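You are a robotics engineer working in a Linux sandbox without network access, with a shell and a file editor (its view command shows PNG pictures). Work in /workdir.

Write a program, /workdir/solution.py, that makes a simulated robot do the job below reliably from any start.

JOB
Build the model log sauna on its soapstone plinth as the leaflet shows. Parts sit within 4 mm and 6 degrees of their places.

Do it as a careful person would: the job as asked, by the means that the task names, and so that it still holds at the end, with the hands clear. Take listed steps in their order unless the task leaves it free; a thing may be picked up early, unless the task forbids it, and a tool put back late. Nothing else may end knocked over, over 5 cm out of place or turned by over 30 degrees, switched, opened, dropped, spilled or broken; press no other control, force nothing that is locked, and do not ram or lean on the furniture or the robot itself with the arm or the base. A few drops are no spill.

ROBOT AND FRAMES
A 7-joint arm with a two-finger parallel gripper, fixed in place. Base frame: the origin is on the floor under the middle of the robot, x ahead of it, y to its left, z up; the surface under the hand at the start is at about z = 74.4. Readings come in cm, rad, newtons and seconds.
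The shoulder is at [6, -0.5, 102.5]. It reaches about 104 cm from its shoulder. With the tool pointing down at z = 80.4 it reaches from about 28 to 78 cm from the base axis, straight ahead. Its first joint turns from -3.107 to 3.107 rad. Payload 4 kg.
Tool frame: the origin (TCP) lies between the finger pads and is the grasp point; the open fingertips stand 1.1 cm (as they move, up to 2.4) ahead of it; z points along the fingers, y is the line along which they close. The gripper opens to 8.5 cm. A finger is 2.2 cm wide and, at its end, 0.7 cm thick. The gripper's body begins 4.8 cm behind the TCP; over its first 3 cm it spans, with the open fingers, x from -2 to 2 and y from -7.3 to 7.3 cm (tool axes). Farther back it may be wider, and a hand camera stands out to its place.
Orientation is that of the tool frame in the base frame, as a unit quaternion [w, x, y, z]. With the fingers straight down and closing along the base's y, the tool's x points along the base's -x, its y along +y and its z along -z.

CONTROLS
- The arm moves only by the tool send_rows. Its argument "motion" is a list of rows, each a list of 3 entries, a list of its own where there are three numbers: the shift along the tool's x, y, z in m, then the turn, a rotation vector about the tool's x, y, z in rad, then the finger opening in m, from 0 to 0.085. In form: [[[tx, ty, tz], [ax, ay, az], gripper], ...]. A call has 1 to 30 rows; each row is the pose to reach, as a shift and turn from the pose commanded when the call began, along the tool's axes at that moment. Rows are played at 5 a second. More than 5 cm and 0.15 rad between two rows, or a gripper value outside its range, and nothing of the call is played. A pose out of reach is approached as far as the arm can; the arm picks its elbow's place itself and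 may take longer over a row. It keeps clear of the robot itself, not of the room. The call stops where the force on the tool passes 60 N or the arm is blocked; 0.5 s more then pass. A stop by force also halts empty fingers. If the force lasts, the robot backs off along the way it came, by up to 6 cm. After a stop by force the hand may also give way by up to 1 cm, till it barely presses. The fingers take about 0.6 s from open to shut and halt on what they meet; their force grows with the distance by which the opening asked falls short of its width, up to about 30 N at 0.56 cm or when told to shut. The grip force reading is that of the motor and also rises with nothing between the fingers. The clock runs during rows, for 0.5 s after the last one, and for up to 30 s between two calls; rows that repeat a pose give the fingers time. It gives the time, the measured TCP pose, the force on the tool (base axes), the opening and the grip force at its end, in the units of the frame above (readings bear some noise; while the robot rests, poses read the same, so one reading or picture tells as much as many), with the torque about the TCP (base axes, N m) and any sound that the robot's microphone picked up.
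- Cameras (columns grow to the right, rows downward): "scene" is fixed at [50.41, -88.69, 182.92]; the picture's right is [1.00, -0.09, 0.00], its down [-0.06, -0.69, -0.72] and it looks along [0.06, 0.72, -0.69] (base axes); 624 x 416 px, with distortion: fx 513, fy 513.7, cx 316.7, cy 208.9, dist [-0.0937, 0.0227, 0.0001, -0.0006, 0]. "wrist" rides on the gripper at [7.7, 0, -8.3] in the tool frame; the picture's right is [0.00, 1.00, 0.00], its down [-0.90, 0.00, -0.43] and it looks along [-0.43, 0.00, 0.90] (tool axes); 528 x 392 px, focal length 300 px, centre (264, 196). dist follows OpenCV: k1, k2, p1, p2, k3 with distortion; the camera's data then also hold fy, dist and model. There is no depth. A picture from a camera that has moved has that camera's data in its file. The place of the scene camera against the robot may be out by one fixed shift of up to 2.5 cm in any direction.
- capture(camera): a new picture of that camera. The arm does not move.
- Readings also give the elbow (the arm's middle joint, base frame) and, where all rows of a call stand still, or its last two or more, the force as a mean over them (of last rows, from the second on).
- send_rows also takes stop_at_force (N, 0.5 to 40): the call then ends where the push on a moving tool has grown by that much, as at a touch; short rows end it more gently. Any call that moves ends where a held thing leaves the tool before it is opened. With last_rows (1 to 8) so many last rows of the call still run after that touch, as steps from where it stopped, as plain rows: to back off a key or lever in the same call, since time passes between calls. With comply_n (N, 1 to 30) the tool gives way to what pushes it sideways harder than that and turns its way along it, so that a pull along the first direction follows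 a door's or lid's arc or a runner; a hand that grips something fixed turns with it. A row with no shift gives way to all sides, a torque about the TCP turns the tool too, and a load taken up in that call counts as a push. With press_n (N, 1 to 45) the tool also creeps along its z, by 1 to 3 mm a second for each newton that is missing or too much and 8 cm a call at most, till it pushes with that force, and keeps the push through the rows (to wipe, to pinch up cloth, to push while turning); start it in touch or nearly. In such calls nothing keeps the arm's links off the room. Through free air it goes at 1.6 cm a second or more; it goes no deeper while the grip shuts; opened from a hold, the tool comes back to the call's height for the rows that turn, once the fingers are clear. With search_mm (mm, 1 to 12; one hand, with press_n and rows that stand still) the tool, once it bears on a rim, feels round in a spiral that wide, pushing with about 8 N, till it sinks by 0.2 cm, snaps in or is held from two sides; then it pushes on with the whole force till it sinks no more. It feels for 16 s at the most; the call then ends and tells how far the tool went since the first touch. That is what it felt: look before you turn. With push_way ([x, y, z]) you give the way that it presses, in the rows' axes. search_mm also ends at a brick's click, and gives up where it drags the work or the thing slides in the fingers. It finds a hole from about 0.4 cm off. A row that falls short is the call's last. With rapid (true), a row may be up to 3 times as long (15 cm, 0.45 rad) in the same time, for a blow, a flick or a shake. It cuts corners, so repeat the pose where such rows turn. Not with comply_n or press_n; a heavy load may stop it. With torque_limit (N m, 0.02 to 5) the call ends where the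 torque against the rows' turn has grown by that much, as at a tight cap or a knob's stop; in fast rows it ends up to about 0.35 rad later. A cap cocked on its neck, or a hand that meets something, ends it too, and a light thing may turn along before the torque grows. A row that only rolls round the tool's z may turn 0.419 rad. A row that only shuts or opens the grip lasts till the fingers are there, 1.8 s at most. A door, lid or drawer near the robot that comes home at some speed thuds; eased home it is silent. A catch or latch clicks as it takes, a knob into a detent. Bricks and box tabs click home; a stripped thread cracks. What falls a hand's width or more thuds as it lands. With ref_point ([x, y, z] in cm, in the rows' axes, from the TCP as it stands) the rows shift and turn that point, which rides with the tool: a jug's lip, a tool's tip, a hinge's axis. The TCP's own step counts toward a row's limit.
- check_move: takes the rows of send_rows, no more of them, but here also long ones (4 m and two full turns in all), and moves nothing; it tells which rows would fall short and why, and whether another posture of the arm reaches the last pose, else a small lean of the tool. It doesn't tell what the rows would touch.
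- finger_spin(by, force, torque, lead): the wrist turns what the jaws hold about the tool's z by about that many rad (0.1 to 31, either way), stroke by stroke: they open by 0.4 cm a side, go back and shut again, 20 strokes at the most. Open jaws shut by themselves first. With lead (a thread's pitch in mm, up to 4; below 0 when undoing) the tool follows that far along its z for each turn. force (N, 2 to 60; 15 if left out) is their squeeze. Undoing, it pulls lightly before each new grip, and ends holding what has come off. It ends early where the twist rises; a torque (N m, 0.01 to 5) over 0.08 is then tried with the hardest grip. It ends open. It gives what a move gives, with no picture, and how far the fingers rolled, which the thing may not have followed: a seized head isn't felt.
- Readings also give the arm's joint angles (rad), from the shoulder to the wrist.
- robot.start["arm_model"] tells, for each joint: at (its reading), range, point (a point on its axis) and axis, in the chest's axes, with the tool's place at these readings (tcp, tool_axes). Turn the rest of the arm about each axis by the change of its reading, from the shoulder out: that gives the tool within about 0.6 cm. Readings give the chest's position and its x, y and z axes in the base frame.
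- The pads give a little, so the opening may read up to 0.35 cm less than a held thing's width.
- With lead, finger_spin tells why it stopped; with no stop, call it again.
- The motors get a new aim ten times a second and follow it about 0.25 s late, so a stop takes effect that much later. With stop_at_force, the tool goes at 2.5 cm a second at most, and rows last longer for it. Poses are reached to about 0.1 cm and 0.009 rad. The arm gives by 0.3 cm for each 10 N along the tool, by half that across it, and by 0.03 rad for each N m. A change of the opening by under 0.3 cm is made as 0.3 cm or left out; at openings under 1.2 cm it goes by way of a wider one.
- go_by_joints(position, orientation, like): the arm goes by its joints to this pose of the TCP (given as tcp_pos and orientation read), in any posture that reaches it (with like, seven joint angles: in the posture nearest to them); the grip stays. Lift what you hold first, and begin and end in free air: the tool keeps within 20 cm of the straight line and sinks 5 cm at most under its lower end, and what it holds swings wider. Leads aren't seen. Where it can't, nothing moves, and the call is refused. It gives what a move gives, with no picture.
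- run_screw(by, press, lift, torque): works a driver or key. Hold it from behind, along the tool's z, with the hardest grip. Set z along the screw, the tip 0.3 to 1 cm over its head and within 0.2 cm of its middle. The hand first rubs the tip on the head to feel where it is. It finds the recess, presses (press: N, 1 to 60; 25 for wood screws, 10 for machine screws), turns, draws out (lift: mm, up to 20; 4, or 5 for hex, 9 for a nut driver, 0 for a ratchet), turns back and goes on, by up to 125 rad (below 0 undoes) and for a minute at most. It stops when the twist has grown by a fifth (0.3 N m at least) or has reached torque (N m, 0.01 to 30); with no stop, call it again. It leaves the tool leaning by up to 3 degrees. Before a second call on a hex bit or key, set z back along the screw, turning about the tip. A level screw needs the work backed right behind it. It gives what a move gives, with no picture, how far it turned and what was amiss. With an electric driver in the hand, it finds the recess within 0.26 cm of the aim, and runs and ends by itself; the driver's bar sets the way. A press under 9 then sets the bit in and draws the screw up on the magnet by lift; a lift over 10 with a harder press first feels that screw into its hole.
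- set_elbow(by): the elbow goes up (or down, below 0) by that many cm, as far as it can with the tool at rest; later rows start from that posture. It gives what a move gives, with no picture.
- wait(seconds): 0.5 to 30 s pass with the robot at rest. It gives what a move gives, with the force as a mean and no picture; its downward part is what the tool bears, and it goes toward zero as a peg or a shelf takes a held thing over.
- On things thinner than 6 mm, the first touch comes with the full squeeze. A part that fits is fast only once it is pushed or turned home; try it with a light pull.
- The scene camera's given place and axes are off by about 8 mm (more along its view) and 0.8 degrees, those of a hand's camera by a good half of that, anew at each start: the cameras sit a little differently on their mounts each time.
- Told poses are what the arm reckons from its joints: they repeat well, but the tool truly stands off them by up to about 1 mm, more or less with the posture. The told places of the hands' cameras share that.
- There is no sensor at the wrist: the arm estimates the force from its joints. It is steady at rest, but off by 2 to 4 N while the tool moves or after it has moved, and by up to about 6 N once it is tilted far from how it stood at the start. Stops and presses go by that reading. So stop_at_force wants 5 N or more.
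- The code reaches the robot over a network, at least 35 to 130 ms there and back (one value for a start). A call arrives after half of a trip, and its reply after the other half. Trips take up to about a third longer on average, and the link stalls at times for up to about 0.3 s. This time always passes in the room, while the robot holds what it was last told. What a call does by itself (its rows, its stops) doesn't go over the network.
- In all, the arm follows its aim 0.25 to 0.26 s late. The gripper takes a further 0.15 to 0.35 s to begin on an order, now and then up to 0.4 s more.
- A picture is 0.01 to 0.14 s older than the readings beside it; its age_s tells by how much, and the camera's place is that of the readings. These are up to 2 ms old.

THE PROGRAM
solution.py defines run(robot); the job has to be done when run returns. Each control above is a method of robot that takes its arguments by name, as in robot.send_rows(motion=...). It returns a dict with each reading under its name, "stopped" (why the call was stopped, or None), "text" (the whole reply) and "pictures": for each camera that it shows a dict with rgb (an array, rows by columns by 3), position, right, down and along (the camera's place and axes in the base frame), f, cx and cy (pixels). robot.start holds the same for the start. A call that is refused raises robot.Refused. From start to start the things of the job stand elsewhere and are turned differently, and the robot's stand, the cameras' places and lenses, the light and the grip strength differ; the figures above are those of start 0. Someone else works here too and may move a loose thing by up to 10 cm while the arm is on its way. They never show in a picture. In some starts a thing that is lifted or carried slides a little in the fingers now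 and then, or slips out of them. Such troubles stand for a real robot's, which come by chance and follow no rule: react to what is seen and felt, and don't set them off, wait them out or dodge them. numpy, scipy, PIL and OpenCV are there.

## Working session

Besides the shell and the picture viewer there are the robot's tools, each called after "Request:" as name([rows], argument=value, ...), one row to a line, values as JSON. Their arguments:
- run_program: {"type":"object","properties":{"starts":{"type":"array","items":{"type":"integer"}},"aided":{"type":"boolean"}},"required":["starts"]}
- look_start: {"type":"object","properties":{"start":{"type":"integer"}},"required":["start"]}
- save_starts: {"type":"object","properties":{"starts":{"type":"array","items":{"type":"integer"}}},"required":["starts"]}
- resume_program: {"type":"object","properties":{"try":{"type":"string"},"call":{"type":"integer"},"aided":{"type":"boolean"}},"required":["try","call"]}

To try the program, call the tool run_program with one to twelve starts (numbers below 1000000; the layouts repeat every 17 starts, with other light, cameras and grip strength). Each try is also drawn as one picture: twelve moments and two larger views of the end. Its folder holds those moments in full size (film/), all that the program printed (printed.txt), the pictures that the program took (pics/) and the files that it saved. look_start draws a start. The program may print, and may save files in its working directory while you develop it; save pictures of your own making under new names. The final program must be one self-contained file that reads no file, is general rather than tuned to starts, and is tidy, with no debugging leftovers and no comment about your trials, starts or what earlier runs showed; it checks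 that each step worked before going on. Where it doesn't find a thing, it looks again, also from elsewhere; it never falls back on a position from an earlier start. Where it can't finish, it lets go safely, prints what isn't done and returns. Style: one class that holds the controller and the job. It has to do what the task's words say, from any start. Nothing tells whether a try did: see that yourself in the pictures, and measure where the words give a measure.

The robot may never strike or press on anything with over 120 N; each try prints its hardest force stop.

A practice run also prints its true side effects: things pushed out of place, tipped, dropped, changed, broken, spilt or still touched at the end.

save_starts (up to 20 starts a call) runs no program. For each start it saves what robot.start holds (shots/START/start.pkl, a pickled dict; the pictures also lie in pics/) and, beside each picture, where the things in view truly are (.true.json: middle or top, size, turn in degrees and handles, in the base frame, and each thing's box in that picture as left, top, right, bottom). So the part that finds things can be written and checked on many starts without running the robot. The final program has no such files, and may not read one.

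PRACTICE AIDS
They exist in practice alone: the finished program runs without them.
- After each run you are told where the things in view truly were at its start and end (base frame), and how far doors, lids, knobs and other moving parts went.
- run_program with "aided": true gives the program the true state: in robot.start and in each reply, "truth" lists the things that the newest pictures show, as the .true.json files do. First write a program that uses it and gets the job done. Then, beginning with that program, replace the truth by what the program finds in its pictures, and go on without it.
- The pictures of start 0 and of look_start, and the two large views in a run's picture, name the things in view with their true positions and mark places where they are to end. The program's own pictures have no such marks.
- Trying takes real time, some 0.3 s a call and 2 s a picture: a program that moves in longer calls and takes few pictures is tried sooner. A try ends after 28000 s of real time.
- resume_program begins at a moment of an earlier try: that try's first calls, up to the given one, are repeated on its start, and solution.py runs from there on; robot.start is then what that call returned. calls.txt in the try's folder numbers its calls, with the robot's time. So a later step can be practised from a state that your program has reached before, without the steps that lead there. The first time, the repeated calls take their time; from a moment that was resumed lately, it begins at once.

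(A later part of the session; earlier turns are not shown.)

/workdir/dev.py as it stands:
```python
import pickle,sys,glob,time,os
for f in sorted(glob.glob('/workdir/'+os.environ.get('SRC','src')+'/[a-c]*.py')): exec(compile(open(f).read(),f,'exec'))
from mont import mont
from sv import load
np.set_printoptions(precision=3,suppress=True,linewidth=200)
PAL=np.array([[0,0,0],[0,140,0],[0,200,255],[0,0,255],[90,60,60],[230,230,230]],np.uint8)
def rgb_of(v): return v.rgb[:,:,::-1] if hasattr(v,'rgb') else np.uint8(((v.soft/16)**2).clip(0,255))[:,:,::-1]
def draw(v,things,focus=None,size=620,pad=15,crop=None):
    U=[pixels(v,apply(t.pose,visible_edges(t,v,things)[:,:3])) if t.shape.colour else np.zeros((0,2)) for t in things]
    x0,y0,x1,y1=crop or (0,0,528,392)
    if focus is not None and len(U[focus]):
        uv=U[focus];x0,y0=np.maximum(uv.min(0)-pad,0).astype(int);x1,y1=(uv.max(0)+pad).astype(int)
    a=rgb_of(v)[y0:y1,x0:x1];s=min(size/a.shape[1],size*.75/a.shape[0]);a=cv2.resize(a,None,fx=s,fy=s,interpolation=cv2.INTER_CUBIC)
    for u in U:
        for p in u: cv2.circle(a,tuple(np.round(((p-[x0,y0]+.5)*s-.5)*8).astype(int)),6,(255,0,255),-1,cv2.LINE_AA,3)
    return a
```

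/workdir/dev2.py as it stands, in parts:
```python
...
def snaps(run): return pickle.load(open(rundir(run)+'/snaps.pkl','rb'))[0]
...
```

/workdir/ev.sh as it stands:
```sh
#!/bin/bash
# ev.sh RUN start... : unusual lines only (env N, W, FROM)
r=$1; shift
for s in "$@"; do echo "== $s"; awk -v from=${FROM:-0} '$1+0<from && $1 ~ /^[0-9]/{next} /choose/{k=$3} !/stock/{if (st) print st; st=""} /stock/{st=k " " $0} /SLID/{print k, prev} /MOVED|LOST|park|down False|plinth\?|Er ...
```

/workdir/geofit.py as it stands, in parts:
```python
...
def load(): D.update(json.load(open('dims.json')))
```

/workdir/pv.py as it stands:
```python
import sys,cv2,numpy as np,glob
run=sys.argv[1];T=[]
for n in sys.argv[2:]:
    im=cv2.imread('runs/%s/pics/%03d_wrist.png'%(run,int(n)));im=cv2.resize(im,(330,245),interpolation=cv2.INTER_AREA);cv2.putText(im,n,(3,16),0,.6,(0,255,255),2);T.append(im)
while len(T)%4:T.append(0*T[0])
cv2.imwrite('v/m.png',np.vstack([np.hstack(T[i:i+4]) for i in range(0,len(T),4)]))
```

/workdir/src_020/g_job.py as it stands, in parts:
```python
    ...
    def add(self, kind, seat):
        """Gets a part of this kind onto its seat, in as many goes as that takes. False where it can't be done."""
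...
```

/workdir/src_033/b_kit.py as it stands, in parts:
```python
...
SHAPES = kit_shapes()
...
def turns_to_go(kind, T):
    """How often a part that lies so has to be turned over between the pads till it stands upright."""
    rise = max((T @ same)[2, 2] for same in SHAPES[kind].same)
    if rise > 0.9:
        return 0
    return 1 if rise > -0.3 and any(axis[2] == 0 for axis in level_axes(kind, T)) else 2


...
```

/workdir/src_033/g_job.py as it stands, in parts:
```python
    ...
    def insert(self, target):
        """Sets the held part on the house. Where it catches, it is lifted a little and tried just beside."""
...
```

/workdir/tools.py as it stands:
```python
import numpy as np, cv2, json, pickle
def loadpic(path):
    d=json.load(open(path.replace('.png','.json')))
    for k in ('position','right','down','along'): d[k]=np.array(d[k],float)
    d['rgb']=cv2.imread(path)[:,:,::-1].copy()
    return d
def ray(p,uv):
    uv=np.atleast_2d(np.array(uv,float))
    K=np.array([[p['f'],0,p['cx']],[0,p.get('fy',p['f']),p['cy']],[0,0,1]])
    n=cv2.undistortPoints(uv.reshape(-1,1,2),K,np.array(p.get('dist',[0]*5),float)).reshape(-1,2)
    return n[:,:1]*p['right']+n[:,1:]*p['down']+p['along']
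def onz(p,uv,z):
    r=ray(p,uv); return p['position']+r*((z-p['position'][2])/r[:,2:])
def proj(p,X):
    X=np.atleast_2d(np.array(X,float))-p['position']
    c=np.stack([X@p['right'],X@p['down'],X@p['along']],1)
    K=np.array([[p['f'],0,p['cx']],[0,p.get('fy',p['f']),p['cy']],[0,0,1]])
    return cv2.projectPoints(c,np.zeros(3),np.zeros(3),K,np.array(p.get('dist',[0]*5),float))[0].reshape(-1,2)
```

Request:
run_program(starts=[246,247,248,249,250,251,252,253], aided=true)

```text
start 246: the program ran to its end; ended at 3029 s after 1706 calls; force stops 0; side effects: none; picture: runs/034_start246/film.png
truly, at the start (base frame, cm): soapstone plinth middle [55.6, 14.5, 75.3], turned -53.0 degrees; short log middle [19.4, 38.2, 75.2], turned -53.0 degrees; short log middle [36.1, 18.6, 75.2], turned 122.0 degrees; short log middle [19.5, 45.6, 75.2], turned 135.0 degrees; short log middle [38.2, 26.2, 75.2], turned 130.0 degrees; short log middle [28.0, 42.9, 75.2], turned -49.0 degrees; short log middle [63.5, 39.8, 75.2], turned -46.0 degrees; long log middle [35.4, 40.2, 75.2], turned -54.0 degrees; long log middle [31.3, 55.7, 75.2], turned -59.0 degrees; long log middle [41.7, 50.7, 75.2], turned -53.0 degrees; long log middle [46.8, 53.0, 75.2], turned -47.0 degrees; stub log middle [71.1, 25.9, 75.2], turned -30.0 degrees; stub log middle [66.9, 20.7, 75.2], turned 163.0 degrees; stub log middle [56.2, 38.4, 75.2], turned -17.0 degrees; stub log middle [52.2, 58.5, 75.2], turned 83.0 degrees; log gable middle [62.0, -7.7, 76.9], turned 151.0 degrees
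truly, at the end (base frame, cm): soapstone plinth middle [55.6, 14.5, 75.3], turned -53.0 degrees; short log middle [51.7, 20.1, 79.2], turned -143.0 degrees; short log middle [51.7, 20.1, 76.7], turned -143.0 degrees; short log middle [51.7, 20.1, 81.8], turned 37.0 degrees; short log middle [59.9, 9.2, 79.2], turned 37.0 degrees; short log middle [59.7, 9.2, 81.8], turned -143.0 degrees; short log middle [59.9, 9.2, 76.7], turned -143.0 degrees; long log middle [59.3, 17.3, 83.1], turned 126.0 degrees; long log middle [52.1, 11.9, 83.1], turned -54.0 degrees; long log middle [59.4, 17.4, 80.5], turned 127.0 degrees; long log middle [59.4, 17.4, 77.9], turned -53.0 degrees; stub log middle [48.7, 16.7, 77.9], turned 126.0 degrees; stub log middle [48.6, 16.7, 80.5], turned 126.0 degrees; log gable middle [51.7, 20.1, 86.1], turned 37.0 degrees; log gable middle [43.7, 38.7, 74.9], turned -44.0 degrees; red model door middle [52.2, 12.0, 78.6], turned -53.0 degrees
  File "solution.py", line 1709, in fetch
    elif self.take(grasp):
         ~~~~~~~~~^^^^^^^
  File "solution.py", line 1501, in take
    if not self.travel(over) or not self.confirm(part, [self.look()]):
           ~~~~~~~~~~~^^^^^^
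  File "solution.py", line 1801, in gremlin
    if b.robot.n > 1700: raise SystemError("long")
                         ^^^^^^^^^^^^^^^^^^^^^^^^^
SystemError: long

built 17 calls 1706 real 2544 cpu 428 lost 4

start 247: the program ran to its end; ended at 1929 s after 923 calls; force stops 0; side effects: none; picture: runs/034_start247/film.png
truly, at the start (base frame, cm): soapstone plinth middle [50.8, 32.9, 75.9], turned -48.0 degrees; short log middle [6.7, 56.8, 75.8], turned 152.0 degrees; short log middle [29.2, 35.0, 75.8], turned -44.0 degrees; short log middle [13.3, 59.6, 75.8], turned 143.0 degrees; short log middle [29.5, 40.7, 75.8], turned -46.0 degrees; short log middle [16.3, 44.0, 75.8], turned -48.0 degrees; short log middle [31.8, 44.2, 75.8], turned -48.0 degrees; long log middle [28.4, 57.1, 75.8], turned -44.0 degrees; long log middle [29.0, 62.8, 75.8], turned -51.0 degrees; long log middle [26.0, 74.8, 75.8], turned 125.0 degrees; long log middle [48.4, 69.5, 75.8], turned 114.0 degrees; stub log middle [48.1, 54.7, 75.8], turned 37.0 degrees; stub log middle [47.0, 17.2, 75.8], turned -174.0 degrees; stub log middle [54.0, 53.4, 75.8], turned 60.0 degrees; stub log middle [61.7, 45.6, 75.8], turned -97.0 degrees; log gable middle [68.6, 9.0, 77.5], turned 133.0 degrees
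truly, at the end (base frame, cm): soapstone plinth middle [50.8, 32.9, 75.9], turned -48.0 degrees; short log middle [55.4, 28.0, 77.2], turned 42.0 degrees; short log middle [46.3, 38.2, 82.4], turned -138.0 degrees; short log middle [46.4, 38.2, 77.2], turned -138.0 degrees; short log middle [55.2, 28.0, 79.8], turned 42.0 degrees; short log middle [46.2, 38.3, 79.8], turned -138.0 degrees; long log middle [54.1, 36.1, 81.1], turned 132.0 degrees; long log middle [54.2, 36.1, 78.5], turned -49.0 degrees; long log middle [54.3, 36.1, 83.7], turned 132.0 degrees; long log middle [47.6, 30.1, 83.7], turned -48.0 degrees; stub log middle [43.5, 34.5, 81.1], turned 133.0 degrees; stub log middle [43.6, 34.6, 78.5], turned 132.0 degrees; red model door middle [47.5, 30.2, 79.2], turned 131.0 degrees; dark model roof middle [51.0, 33.1, 88.6], turned -48.0 degrees; model chimney middle [50.9, 33.1, 93.8], turned 131.0 degrees
The sauna is built.
built 20 calls 923 real 1595 cpu 194 lost 5

start 248: the program ran to its end; ended at 3280 s after 1678 calls; force stops 0; side effects: model chimney on the floor; picture: runs/034_start248/film.png
truly, at the start (base frame, cm): soapstone plinth middle [53.9, 25.9, 75.5], turned -43.0 degrees; short log middle [9.1, 47.3, 75.5], turned 123.0 degrees; short log middle [33.7, 22.1, 75.5], turned 135.0 degrees; short log middle [15.5, 49.9, 75.5], turned -51.0 degrees; short log middle [28.7, 35.5, 75.5], turned -37.0 degrees; short log middle [21.7, 50.1, 75.5], turned -45.0 degrees; short log middle [69.0, 33.6, 75.5], turned 131.0 degrees; long log middle [28.7, 49.6, 75.5], turned -39.0 degrees; long log middle [34.2, 52.9, 75.5], turned -48.0 degrees; long log middle [36.1, 57.3, 75.5], turned -43.0 degrees; long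 log middle [42.4, 60.8, 75.5], turned 141.0 degrees; stub log middle [39.3, 34.8, 75.5], turned 135.0 degrees; stub log middle [44.3, 39.3, 75.5], turned -36.0 degrees; stub log middle [49.6, 48.8, 75.5], turned 48.0 degrees; stub log middle [65.3, 30.7, 75.5], turned 126.0 degrees; log gable middle [74.2, -4.6, 77.1], turned -139.0 degrees
truly, at the end (base frame, cm): soapstone plinth middle [53.9, 25.9, 75.5], turned -44.0 degrees; short log middle [49.1, 30.8, 76.9], turned -134.0 degrees; short log middle [59.0, 21.4, 76.9], turned 46.0 degrees; short log middle [59.0, 21.5, 82.1], turned 47.0 degrees; short log middle [59.0, 21.4, 79.5], turned 47.0 degrees; long log middle [57.2, 29.4, 80.8], turned -44.0 degrees; long log middle [57.2, 29.4, 83.3], turned -44.0 degrees; long log middle [51.0, 22.8, 83.3], turned 137.0 degrees; long log middle [57.1, 29.3, 78.2], turned -44.0 degrees; stub log middle [55.2, 18.8, 78.2], turned -44.0 degrees; stub log middle [55.3, 18.8, 80.8], turned -43.0 degrees; log gable middle [58.9, 21.4, 86.3], turned 47.0 degrees; dark model roof middle [54.0, 26.1, 88.3], turned 136.0 degrees
Not done: chimney (step 11)
built 19 calls 1678 real 2536 cpu 327 lost 5

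start 249: the program ran to its end; ended at 4223 s after 1690 calls; force stops 0; side effects: none; picture: runs/034_start249/film.png
truly, at the start (base frame, cm): soapstone plinth middle [35.0, 41.2, 74.9], turned 33.0 degrees; short log middle [-13.2, 55.2, 74.8], turned -51.0 degrees; short log middle [4.2, 42.7, 74.8], turned -40.0 degrees; short log middle [-4.5, 56.2, 74.8], turned -34.0 degrees; short log middle [8.4, 44.8, 74.8], turned -42.0 degrees; short log middle [-1.4, 60.1, 74.8], turned -47.0 degrees; short log middle [11.8, 47.0, 74.8], turned -40.0 degrees; long log middle [4.1, 62.2, 74.8], turned -46.0 degrees; long log middle [5.4, 68.5, 74.8], turned -39.0 degrees; long log middle [8.4, 72.7, 74.8], turned -42.0 degrees; long log middle [25.6, 77.1, 74.8], turned 67.0 degrees; stub log middle [25.2, 56.4, 74.8], turned -52.0 degrees; stub log middle [28.8, 62.7, 74.8], turned 175.0 degrees; stub log middle [20.0, 30.5, 74.8], turned -176.0 degrees; stub log middle [14.1, 79.0, 74.8], turned 10.0 degrees; log gable middle [31.2, 20.2, 76.5], turned -65.0 degrees
truly, at the end (base frame, cm): soapstone plinth middle [35.0, 41.2, 74.9], turned 33.0 degrees; short log middle [29.0, 37.8, 81.4], turned 123.0 degrees; short log middle [29.1, 37.8, 78.8], turned 123.0 degrees; short log middle [29.1, 37.8, 76.2], turned -57.0 degrees; short log middle [40.4, 45.2, 81.4], turned -57.0 degrees; short log middle [40.6, 45.2, 76.2], turned -57.0 degrees; short log middle [40.5, 45.2, 78.8], turned -57.0 degrees; stub log middle [42.2, 40.9, 80.1], turned 33.0 degrees; stub log middle [32.3, 34.5, 77.5], turned -147.0 degrees; stub log middle [42.2, 40.9, 77.5], turned 33.0 degrees; stub log middle [32.3, 34.5, 80.1], turned -147.0 degrees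; red model door middle [37.2, 37.7, 78.2], turned 33.0 degrees; dark model roof middle [34.7, 41.6, 87.6], turned 33.0 degrees; model chimney middle [34.7, 41.7, 92.8], turned 33.0 degrees; log sauna leaflet middle [53.9, 62.7, 86.8], turned -44.0 degrees
The sauna is built.
built 20 calls 1690 real 3186 cpu 598 lost 6

start 250: the program ran to its end; ended at 1717 s after 853 calls; force stops 0; side effects: none; picture: runs/034_start250/film.png
truly, at the start (base frame, cm): soapstone plinth middle [46.4, 36.2, 75.1], turned -39.0 degrees; short log middle [5.7, 51.4, 75.0], turned -40.0 degrees; short log middle [22.2, 37.8, 75.0], turned -36.0 degrees; short log middle [11.0, 53.0, 75.0], turned -39.0 degrees; short log middle [37.1, 54.1, 75.0], turned -125.0 degrees; short log middle [10.5, 60.0, 75.0], turned -55.0 degrees; short log middle [41.7, 19.3, 75.0], turned -41.0 degrees; long log middle [20.0, 58.5, 75.0], turned -39.0 degrees; long log middle [23.9, 60.3, 75.0], turned -40.0 degrees; long log middle [25.8, 63.3, 75.0], turned -41.0 degrees; long log middle [35.5, 79.7, 75.0], turned 52.0 degrees; stub log middle [29.1, 42.4, 75.0], turned -65.0 degrees; stub log middle [33.6, 29.8, 75.0], turned 16.0 degrees; stub log middle [49.9, 50.8, 75.0], turned 168.0 degrees; stub log middle [62.8, 42.4, 75.0], turned -150.0 degrees; log gable middle [75.8, 3.5, 76.7], turned 142.0 degrees
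truly, at the end (base frame, cm): soapstone plinth middle [46.4, 36.2, 75.1], turned -39.0 degrees; short log middle [51.7, 32.1, 79.0], turned -129.0 degrees; short log middle [51.8, 32.1, 76.5], turned -130.0 degrees; short log middle [51.7, 32.1, 81.6], turned 51.0 degrees; long log middle [49.3, 39.9, 80.3], turned -39.0 degrees; long log middle [43.6, 33.0, 82.9], turned -39.0 degrees; long log middle [49.4, 39.9, 82.9], turned 141.0 degrees; long log middle [49.3, 39.9, 77.7], turned -39.0 degrees; stub log middle [48.2, 29.2, 77.7], turned -39.0 degrees; stub log middle [48.2, 29.2, 80.3], turned -39.0 degrees; dark model roof middle [46.4, 36.5, 87.8], turned 141.0 degrees; model chimney middle [46.5, 36.5, 93.0], turned 141.0 degrees
The sauna is built.
built 20 calls 853 real 1512 cpu 254 lost 5

start 251: the program ran to its end; ended at 3504 s after 1702 calls; force stops 0; side effects: gable is still touched; picture: runs/034_start251/film.png
truly, at the start (base frame, cm): soapstone plinth middle [49.1, 28.0, 76.2], turned -50.0 degrees; short log middle [7.4, 56.3, 76.1], turned 120.0 degrees; short log middle [28.2, 46.6, 76.1], turned -47.0 degrees; short log middle [20.7, 69.6, 76.1], turned -148.0 degrees; short log middle [38.9, 17.8, 76.1], turned -47.0 degrees; short log middle [41.4, 71.4, 76.1], turned 141.0 degrees; short log middle [24.8, 37.4, 76.1], turned 97.0 degrees; long log middle [26.3, 56.6, 76.1], turned -45.0 degrees; long log middle [29.6, 59.3, 76.1], turned -50.0 degrees; long log middle [34.2, 63.0, 76.1], turned -55.0 degrees; long log middle [36.2, 67.2, 76.1], turned -52.0 degrees; stub log middle [39.9, 45.0, 76.1], turned -44.0 degrees; stub log middle [43.6, 51.6, 76.1], turned -172.0 degrees; stub log middle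 [15.3, 54.6, 76.1], turned -54.0 degrees; stub log middle [54.4, 45.7, 76.1], turned 66.0 degrees; log gable middle [58.6, 9.7, 77.8], turned -79.0 degrees
truly, at the end (base frame, cm): soapstone plinth middle [49.1, 28.0, 76.2], turned -50.0 degrees; short log middle [44.9, 33.4, 82.7], turned 40.0 degrees; short log middle [44.9, 33.4, 80.1], turned -140.0 degrees; short log middle [53.7, 23.0, 80.1], turned -140.0 degrees; short log middle [44.9, 33.4, 77.5], turned 40.0 degrees; short log middle [53.6, 23.0, 82.7], turned -140.0 degrees; short log middle [53.6, 23.0, 77.5], turned 40.0 degrees; long log middle [52.7, 31.1, 78.8], turned -50.0 degrees; long log middle [52.7, 31.1, 81.4], turned 130.0 degrees; long log middle [52.8, 31.1, 84.0], turned -50.0 degrees; long log middle [45.9, 25.4, 84.0], turned -50.0 degrees; stub log middle [42.0, 29.8, 78.8], turned 130.0 degrees; stub log middle [49.6, 20.8, 78.8], turned -50.0 degrees; stub log middle [49.6, 20.8, 81.4], turned -50.0 degrees; stub log middle [42.0, 29.8, 81.4], turned 130.0 degrees; log gable middle [27.9, 49.2, 82.9], turned 156.0 degrees
, in park
    height = self.hover(spot)
  File "solution.py", line 1543, in hover
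    self.travel(self.drawn_in(raised(target @ inv(self.hold), entry + 2.4)))
    ~~~~~~~~~~~^^^^^^^^^^^^^^^^^^^^^^^^^^^^^^^^^^^^^^^^^^^^^^^^^^^^^^^^^^^^^
  File "solution.py", line 1801, in gremlin
    if b.robot.n > 1700: raise SystemError("long")
                         ^^^^^^^^^^^^^^^^^^^^^^^^^
SystemError: long

built 17 calls 1702 real 3822 cpu 1116 lost 3

start 252: the program ran to its end; ended at 1815 s after 820 calls; force stops 0; side effects: none; picture: runs/034_start252/film.png
truly, at the start (base frame, cm): soapstone plinth middle [54.0, 29.8, 74.3], turned -48.0 degrees; short log middle [13.7, 52.0, 74.3], turned 140.0 degrees; short log middle [25.3, 38.8, 74.3], turned -35.0 degrees; short log middle [20.5, 52.2, 74.3], turned 136.0 degrees; short log middle [32.8, 38.6, 74.3], turned -45.0 degrees; short log middle [23.4, 54.9, 74.3], turned -43.0 degrees; short log middle [37.0, 28.4, 74.3], turned -45.0 degrees; long log middle [23.7, 61.5, 74.3], turned 128.0 degrees; long log middle [31.8, 60.6, 74.3], turned -46.0 degrees; long log middle [38.4, 60.5, 74.3], turned -40.0 degrees; long log middle [40.8, 65.8, 74.3], turned -46.0 degrees; stub log middle [64.2, 37.9, 74.3], turned 166.0 degrees; stub log middle [39.8, 41.4, 74.3], turned 29.0 degrees; stub log middle [50.6, 51.4, 74.3], turned 68.0 degrees; stub log middle [41.6, 77.3, 74.3], turned 27.0 degrees; log gable middle [64.6, 12.0, 75.9], turned -40.0 degrees
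truly, at the end (base frame, cm): soapstone plinth middle [54.0, 29.8, 74.3], turned -48.0 degrees; short log middle [58.8, 24.9, 78.3], turned -138.0 degrees; short log middle [58.8, 24.9, 75.7], turned 42.0 degrees; short log middle [58.8, 24.8, 80.9], turned -138.0 degrees; short log middle [49.7, 35.0, 78.3], turned 42.0 degrees; short log middle [49.7, 35.0, 80.9], turned 42.0 degrees; short log middle [49.7, 35.0, 75.7], turned 42.0 degrees; long log middle [57.6, 33.0, 77.0], turned 132.0 degrees; long log middle [57.6, 32.9, 82.2], turned 132.0 degrees; long log middle [57.6, 32.9, 79.6], turned 132.0 degrees; long log middle [50.9, 26.9, 82.2], turned -48.0 degrees; stub log middle [54.8, 22.6, 77.0], turned -48.0 degrees; stub log middle [47.0, 31.3, 77.0], turned 132.0 degrees; stub log middle [54.8, 22.5, 79.6], turned -49.0 degrees; stub log middle [46.9, 31.3, 79.6], turned 132.0 degrees; log gable middle [58.8, 24.9, 85.1], turned 42.0 degrees
Not done: gable (step 9), roof (step 10), chimney (step 11)
built 17 calls 820 real 1592 cpu 166 lost 3

start 253: the program ran to its end; ended at 2936 s after 1358 calls; force stops 0; side effects: none; picture: runs/034_start253/film.png
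truly, at the start (base frame, cm): soapstone plinth middle [40.1, 35.6, 75.9], turned -38.0 degrees; short log middle [-3.7, 63.0, 75.8], turned -134.0 degrees; short log middle [16.4, 35.1, 75.8], turned -45.0 degrees; short log middle [0.1, 51.1, 75.8], turned -51.0 degrees; short log middle [15.3, 43.6, 75.8], turned -46.0 degrees; short log middle [4.8, 57.5, 75.8], turned -27.0 degrees; short log middle [22.0, 44.6, 75.8], turned -36.0 degrees; long log middle [24.9, 76.8, 75.8], turned 145.0 degrees; long log middle [21.9, 54.5, 75.8], turned -52.0 degrees; long log middle [21.3, 62.8, 75.8], turned 137.0 degrees; long log middle [20.5, 71.4, 75.8], turned -33.0 degrees; stub log middle [35.3, 21.8, 75.8], turned -27.0 degrees; stub log middle [26.1, 27.5, 75.8], turned -26.0 degrees; stub log middle [50.7, 51.2, 75.8], turned 151.0 degrees; stub log middle [53.7, 30.4, 75.8], turned 53.0 degrees; log gable middle [50.0, 15.9, 77.5], turned 135.0 degrees
truly, at the end (base frame, cm): soapstone plinth middle [40.1, 35.6, 75.9], turned -38.0 degrees; short log middle [45.5, 31.6, 82.4], turned -128.0 degrees; short log middle [34.9, 40.1, 77.3], turned -128.0 degrees; short log middle [45.6, 31.7, 77.3], turned -128.0 degrees; short log middle [45.6, 31.7, 79.8], turned -128.0 degrees; short log middle [34.9, 40.1, 79.8], turned -128.0 degrees; long log middle [37.4, 32.3, 83.7], turned -38.0 degrees; long log middle [43.0, 39.5, 78.6], turned 142.0 degrees; long log middle [43.0, 39.4, 81.1], turned 141.0 degrees; long log middle [43.0, 39.4, 83.7], turned -38.0 degrees; stub log middle [42.1, 28.7, 78.6], turned -38.0 degrees; stub log middle [42.1, 28.7, 81.1], turned -38.0 degrees; red model door middle [37.5, 32.3, 79.2], turned 141.0 degrees; dark model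 roof middle [40.2, 35.9, 88.6], turned 142.0 degrees; model chimney middle [40.1, 35.9, 93.9], turned 52.0 degrees
The sauna is built.
built 20 calls 1358 real 2260 cpu 339 lost 7
```

```bash
cd /workdir; for s in 246 251 252; do n=$(grep "NOTE dropped gable" runs/034_start$s/trace.txt | head -1 | awk '{print $1}'); FROM=$n N=26 W=150 ./ev.sh 034 $s; done
```

```text
== 246
 587 NOTE dropped gable 17 0.51 19 cm to go
 587 LOST gable [56.88 11.68 97.22] 0.6
 629 stock 20 miss {} extra {'lump': 1} ['lump' [68.84 -6.07 73.98] [0. 0. 1.]]
 630 placed gable 0.00 0.00 0.0
 630 NOTE second look
 637 NOTE audit 1 []
gable 639 confirm gable 0.37 0.08 0.2 [ 0. 0. 45. 0. 1. 0.]
gable 639 NOTE missed
gable 679 stock 20 miss {'gable': 1} extra {'lump': 1} ['lump' [70.  -5.1  73.98] [0. 0. 1.]]
gable 694 NOTE hunt gable lump 7 [69.91 -5.16 74.84] [-0. -1. 0.] [0.34 0.86]
gable 702 park [51.83 19.86 85.3 ] [ 0. -1. 0.]
gable 721 park [49.97 31.37 73.98] [0. 0. 1.]
gable 724 hold 0.90 [0.04 0.55] 15.3
gable 725 down False [-0.03 -0.05 0.94] 2.32 [1.6 -0.4 1.2]
gable 731 hold 1.00 [-0.16 -0.35] -1.7
gable 739 placed gable 0.98 0.27 0.0
gable 739 NOTE second look
gable 745 placed gable 0.97 0.26 0.1
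roof 770 NOTE dropped roof 18 0.64 17 cm to go
roof 770 LOST roof [ 65.34 8.97 101.61] 1.8
roof 810 stock 20 ['roof' [67.76 -6.39 81.83] [-0. 0. -1.]]
roof 811 placed gable 0.00 0.00 0.0
roof 811 NOTE second look
roof 819 placed gable 0.21 0.25 2.3
roof 819 NOTE second look
roof 826 placed gable 0.24 0.07 2.8
== 251
 521 NOTE dropped gable 17 0.57 17 cm to go
 521 LOST gable [51.49 25.5 98.19] 0.56
 558 stock 18 miss {'gable': 1} extra {'lump': 1} ['lump' [63.04 0.36 74.86] [0. 0. 1.]]
 573 NOTE hunt gable lump 7 [62.74 2.83 77.35] [-0.51 0.  -0.86] [0.41 0.8 ]
 574 placed gable 0.00 0.00 0.0
 574 NOTE second look
 581 NOTE audit 1 []
gable 590 park [29.86 48.44 79.89] [-0.51 -0. -0.86]
gable 608 park [27.84 49.39 79.89] [-0.51 -0. -0.86]
gable 627 park [29.19 48.77 79.89] [-0.51 -0. -0.86]
gable 645 park [30.52 48.11 79.89] [-0.51 -0. -0.86]
gable 662 park [28.49 49.1 79.89] [-0.51 -0. -0.86]
gable 679 park [29.82 48.47 79.89] [-0.51 -0. -0.86]
gable 697 park [27.78 49.42 79.89] [-0.51 -0. -0.86]
gable 716 park [29.19 48.77 79.89] [-0.51 -0. -0.86]
gable 733 park [30.56 48.1 79.89] [-0.51 -0. -0.86]
gable 750 park [28.6 49.04 79.89] [-0.51 -0. -0.86]
gable 767 park [29.99 48.38 79.89] [-0.51 -0. -0.86]
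gable 785 park [27.95 49.34 79.89] [-0.51 -0. -0.86]
gable 802 park [29.34 48.7 79.89] [-0.51 -0. -0.86]
gable 819 park [30.71 48.02 79.89] [-0.51 -0. -0.86]
gable 836 park [28.67 49.01 79.89] [-0.51 -0. -0.86]
gable 854 park [30.07 48.34 79.89] [-0.51 -0. -0.86]
gable 871 park [28.01 49.31 79.89] [-0.51 -0. -0.86]
gable 888 park [29.4 48.67 79.89] [-0.51 -0. -0.86]
gable 905 park [30.73 48.01 79.89] [-0.51 -0. -0.86]
== 252
 539 NOTE dropped gable 17 0.45 18 cm to go
 539 LOST gable [53.39 23.72 95.18] 0.56
 567 stock 14 miss {'gable': 1} extra {} []
 582 NOTE hunt gable plinth 7 None
 597 NOTE hunt gable gable 7 None
 598 NOTE audit 1 []
 627 stock 14 miss {'gable': 1} extra {} []
 642 NOTE hunt gable plinth 7 None
 671 stock 14 miss {'gable': 1} extra {} []
 686 NOTE hunt gable plinth 7 None
 715 stock 14 miss {'gable': 1} extra {} []
 730 NOTE hunt gable plinth 7 None
 730 NOTE posture
 760 stock 14 miss {'gable': 1} extra {} []
 775 NOTE hunt gable plinth 7 None
 804 stock 14 miss {'gable': 1} extra {} []
 819 NOTE hunt gable plinth 7 None
```

```bash
cd /workdir && FROM=826 N=40 W=150 ./ev.sh 034 246; awk '$1>=581 && $1<=612' runs/034_start251/trace.txt | cut -c1-150 | head -12; python3 - <<'EOF'
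import sys;sys.path.insert(0,'/workdir')
from dev2 import *
for r in SHAPES['gable'].rests: print(r[2].round(2), turns_to_go('gable',r))
EOF
```

```text
== 246
 826 placed gable 0.24 0.07 2.8
 826 NOTE audit 2 ['gable']
 868 stock 20 miss {'gable': 1} extra {} ['roof' [67.75 -6.4  81.83] [-0. 0. -1.]]
 883 NOTE hunt gable plinth 7 [57.62 11.14 85.26] [0. 1. 0.] [0.23 0.85]
gable 893 park [41.87 36.37 74.88] [0. 1. 0.]
gable 913 park [41.93 36.31 74.88] [0. 1. 0.]
gable 931 park [41.94 36.3 74.88] [0. 1. 0.]
gable 950 park [41.93 36.31 74.88] [0. 1. 0.]
gable 967 park [41.93 36.32 74.88] [0. 1. 0.]
gable 984 park [41.9 36.34 74.88] [0. 1. 0.]
gable 1001 park [41.88 36.36 74.88] [0. 1. 0.]
gable 1019 park [41.87 36.37 74.88] [0. 1. 0.]
gable 1036 park [41.84 36.41 74.88] [0. 1. 0.]
gable 1053 park [41.82 36.42 74.88] [0. 1. 0.]
gable 1070 park [41.8 36.44 74.88] [0. 1. 0.]
gable 1087 park [41.75 36.49 74.88] [0. 1. 0.]
gable 1104 park [41.78 36.46 74.88] [0. 1. 0.]
gable 1122 park [41.78 36.46 74.88] [0. 1. 0.]
gable 1139 park [41.78 36.46 74.88] [0. 1. 0.]
gable 1157 park [41.79 36.45 74.88] [0. 1. 0.]
gable 1174 park [41.78 36.46 74.88] [0. 1. 0.]
gable 1191 park [41.73 36.51 74.88] [0. 1. 0.]
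gable 1208 park [41.72 36.52 74.88] [0. 1. 0.]
gable 1226 park [41.75 36.49 74.88] [0. 1. 0.]
gable 1245 park [41.76 36.48 74.88] [0. 1. 0.]
gable 1262 park [41.76 36.48 74.88] [0. 1. 0.]
gable 1280 park [41.77 36.47 74.88] [0. 1. 0.]
gable 1297 park [41.75 36.49 74.88] [0. 1. 0.]
gable 1314 park [41.74 36.5 74.88] [0. 1. 0.]
gable 1331 park [41.72 36.52 74.88] [0. 1. 0.]
gable 1348 park [41.71 36.53 74.88] [0. 1. 0.]
gable 1365 park [41.69 36.55 74.88] [0. 1. 0.]
gable 1383 park [41.68 36.56 74.88] [0. 1. 0.]
gable 1400 park [41.68 36.56 74.88] [0. 1. 0.]
gable 1419 park [41.69 36.55 74.88] [0. 1. 0.]
gable 1438 park [41.71 36.53 74.88] [0. 1. 0.]
gable 1456 park [41.73 36.51 74.88] [0. 1. 0.]
gable 1473 park [41.71 36.53 74.88] [0. 1. 0.]
gable 1490 park [41.68 36.56 74.88] [0. 1. 0.]
gable 1507 park [41.64 36.6 74.88] [0. 1. 0.]
 581   placed gable 0.97 0.05 0.1
 581 NOTE audit 1 []
 581   q [ 0.38  0.59 -0.23  1.16  0.13  1.41  1.17]
 581 choose gable [62.92  1.34 79.86] cost 0.66 21.66 3.4 [3.38 0.   0.26] [-0. -0. -1.]
 584   confirm gable 0.86 0.02 0.1 [ 0.  0. 24.  0.  0.  0.]
 587   gap 1.81 35.3 [ 0.03 -0.03  0.01] [ 0.34  0.9   0.49  1.37 -0.45  1.   -1.22]
 588   gripped 0.46 0.75 0.00 [-0.02 -0.   -0.02]
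 590 choose gable [29.86 48.44 79.89] cost 0.66 21.66 3.4 [ 3.38 -0.    0.26] [ 0.  0. -1.]
 590 choose gable [31.53 52.08 79.89] cost 0.66 21.66 3.4 [3.38 0.   0.26] [ 0.  0. -1.]
 590 choose gable [37.02 53.68 79.89] cost 0.66 21.66 3.4 [3.38 0.   0.26] [ 0.  0. -1.]
 590 choose gable [30.55 48.1  79.89] cost 0.66 21.66 3.4 [3.38 0.   0.26] [-0. -0. -1.]
 590 choose gable [ 75.78 -11.78  79.89] cost 0.66 21.66 3.4 [ 3.38 -0.    0.26] [-0.  0. -1.]
[ 0.  0.  1. -0.] 0
[0.  1.  0.  0.9] 2
[ 0.51  0.   -0.86  5.03] 2
```

View /workdir/runs/034_start252/film.png

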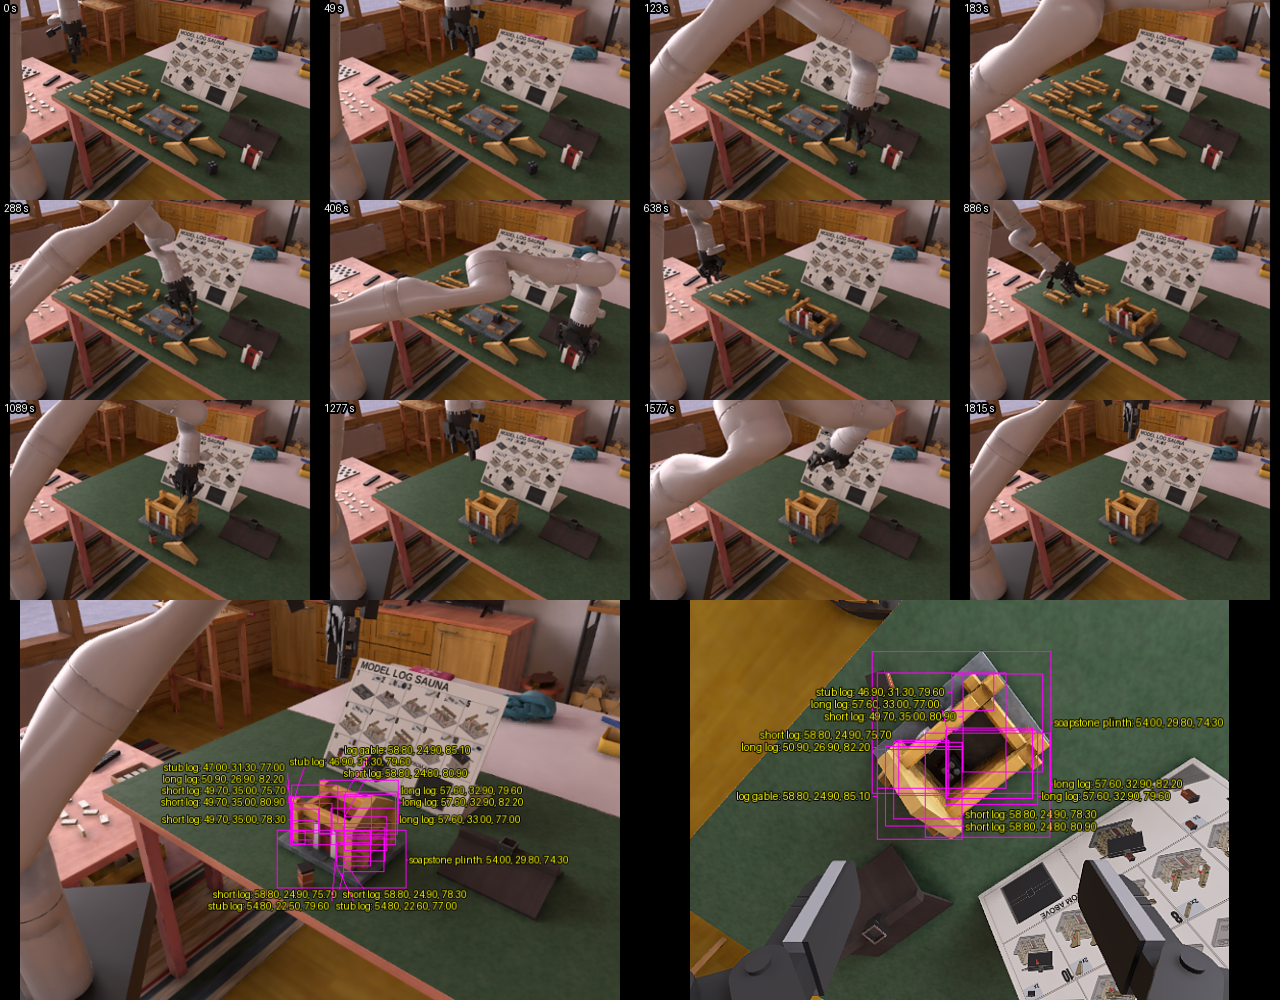

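```bash
cd /workdir && python3 - <<'EOF'
import pickle
S,T=pickle.load(open('/workdir/runs/034_start252/snaps.pkl','rb'))
seen=set()
for n in T:
    if n>539:
        for t in T[n]:
            if 'gable' in str(t.get('name',t)) or 'roof' in str(t.get('name',t)):
                k=(t.get('name'),str(t.get('middle')))
                if k not in seen: seen.add(k);print(n,k)
ns=list(S);print([i for i,n in enumerate(ns) if 567<n<=597])
EOF
python3 pv.py 034_start252 $(ls runs/034_start252/pics | grep wrist.png | sed 's/_.*//' | sort -n | awk '{printf "%d\n",$1}' | awk '$1>567 && $1<=600' | head -12 | tr '\n' ' ')
```

```text
540 ('log gable', 'None')
[196, 197, 198, 199, 200, 201, 202, 203, 204, 205, 206, 207, 208, 209]
```

View /workdir/v/m.png

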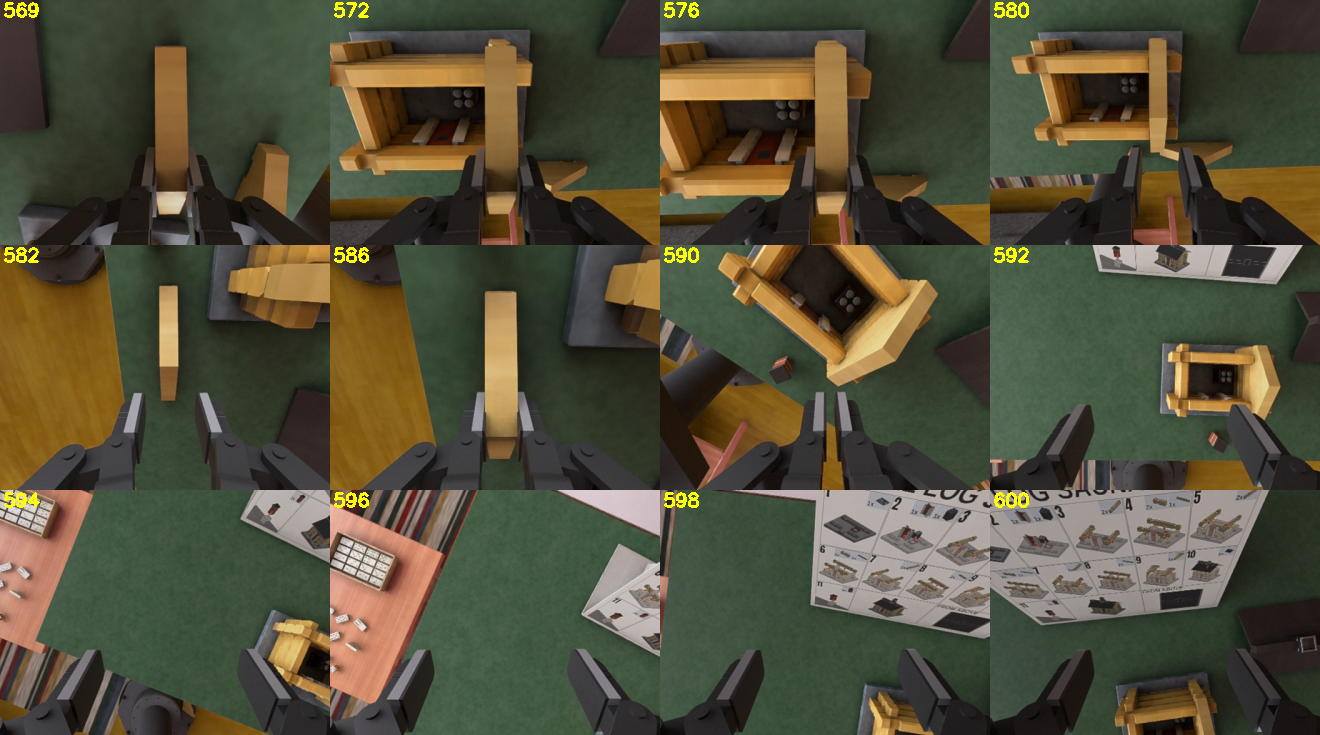

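```bash
cd /workdir && python3 pv.py 034_start252 602 604 606 608 610 612 614 616; python3 - <<'EOF'
import pickle
S,T=pickle.load(open('/workdir/runs/034_start252/snaps.pkl','rb'))
seen=set()
for n in T:
    if n>530:
        for t in T[n]:
            if 'gable' in t['name']:
                k=str({a:b for a,b in t.items() if a not in('box','boxes','size','name')})[:100]
                if k not in seen: seen.add(k);print(n,k)
        if len(seen)>6: break
EOF
```

```text
532 {'centre': [58.8, 24.9, 85.1], 'yaw': 42.0, 'tilt': 0, 'foot_top_z': [82.2, 88.1]}[ WARN:0@0.045] global loadsave.cpp:275 findDecoder imread_('runs/034_start252/pics/608_wrist.png'): can't open/read file: check file path/integrity
Traceback (most recent call last):
  File "/workdir/pv.py", line 4, in <module>
    im=cv2.imread('runs/%s/pics/%03d_wrist.png'%(run,int(n)));im=cv2.resize(im,(330,245),interpolation=cv2.INTER_AREA);cv2.putText(im,n,(3,16),0,.6,(0,255,255),2);T.append(im)
                                                                 ~~~~~~~~~~^^^^^^^^^^^^^^^^^^^^^^^^^^^^^^^^^^^^^^^^^^^
cv2.error: OpenCV(4.12.0) /io/opencv/modules/imgproc/src/resize.cpp:4208: error: (-215:Assertion failed) !ssize.empty() in function 'resize'
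```

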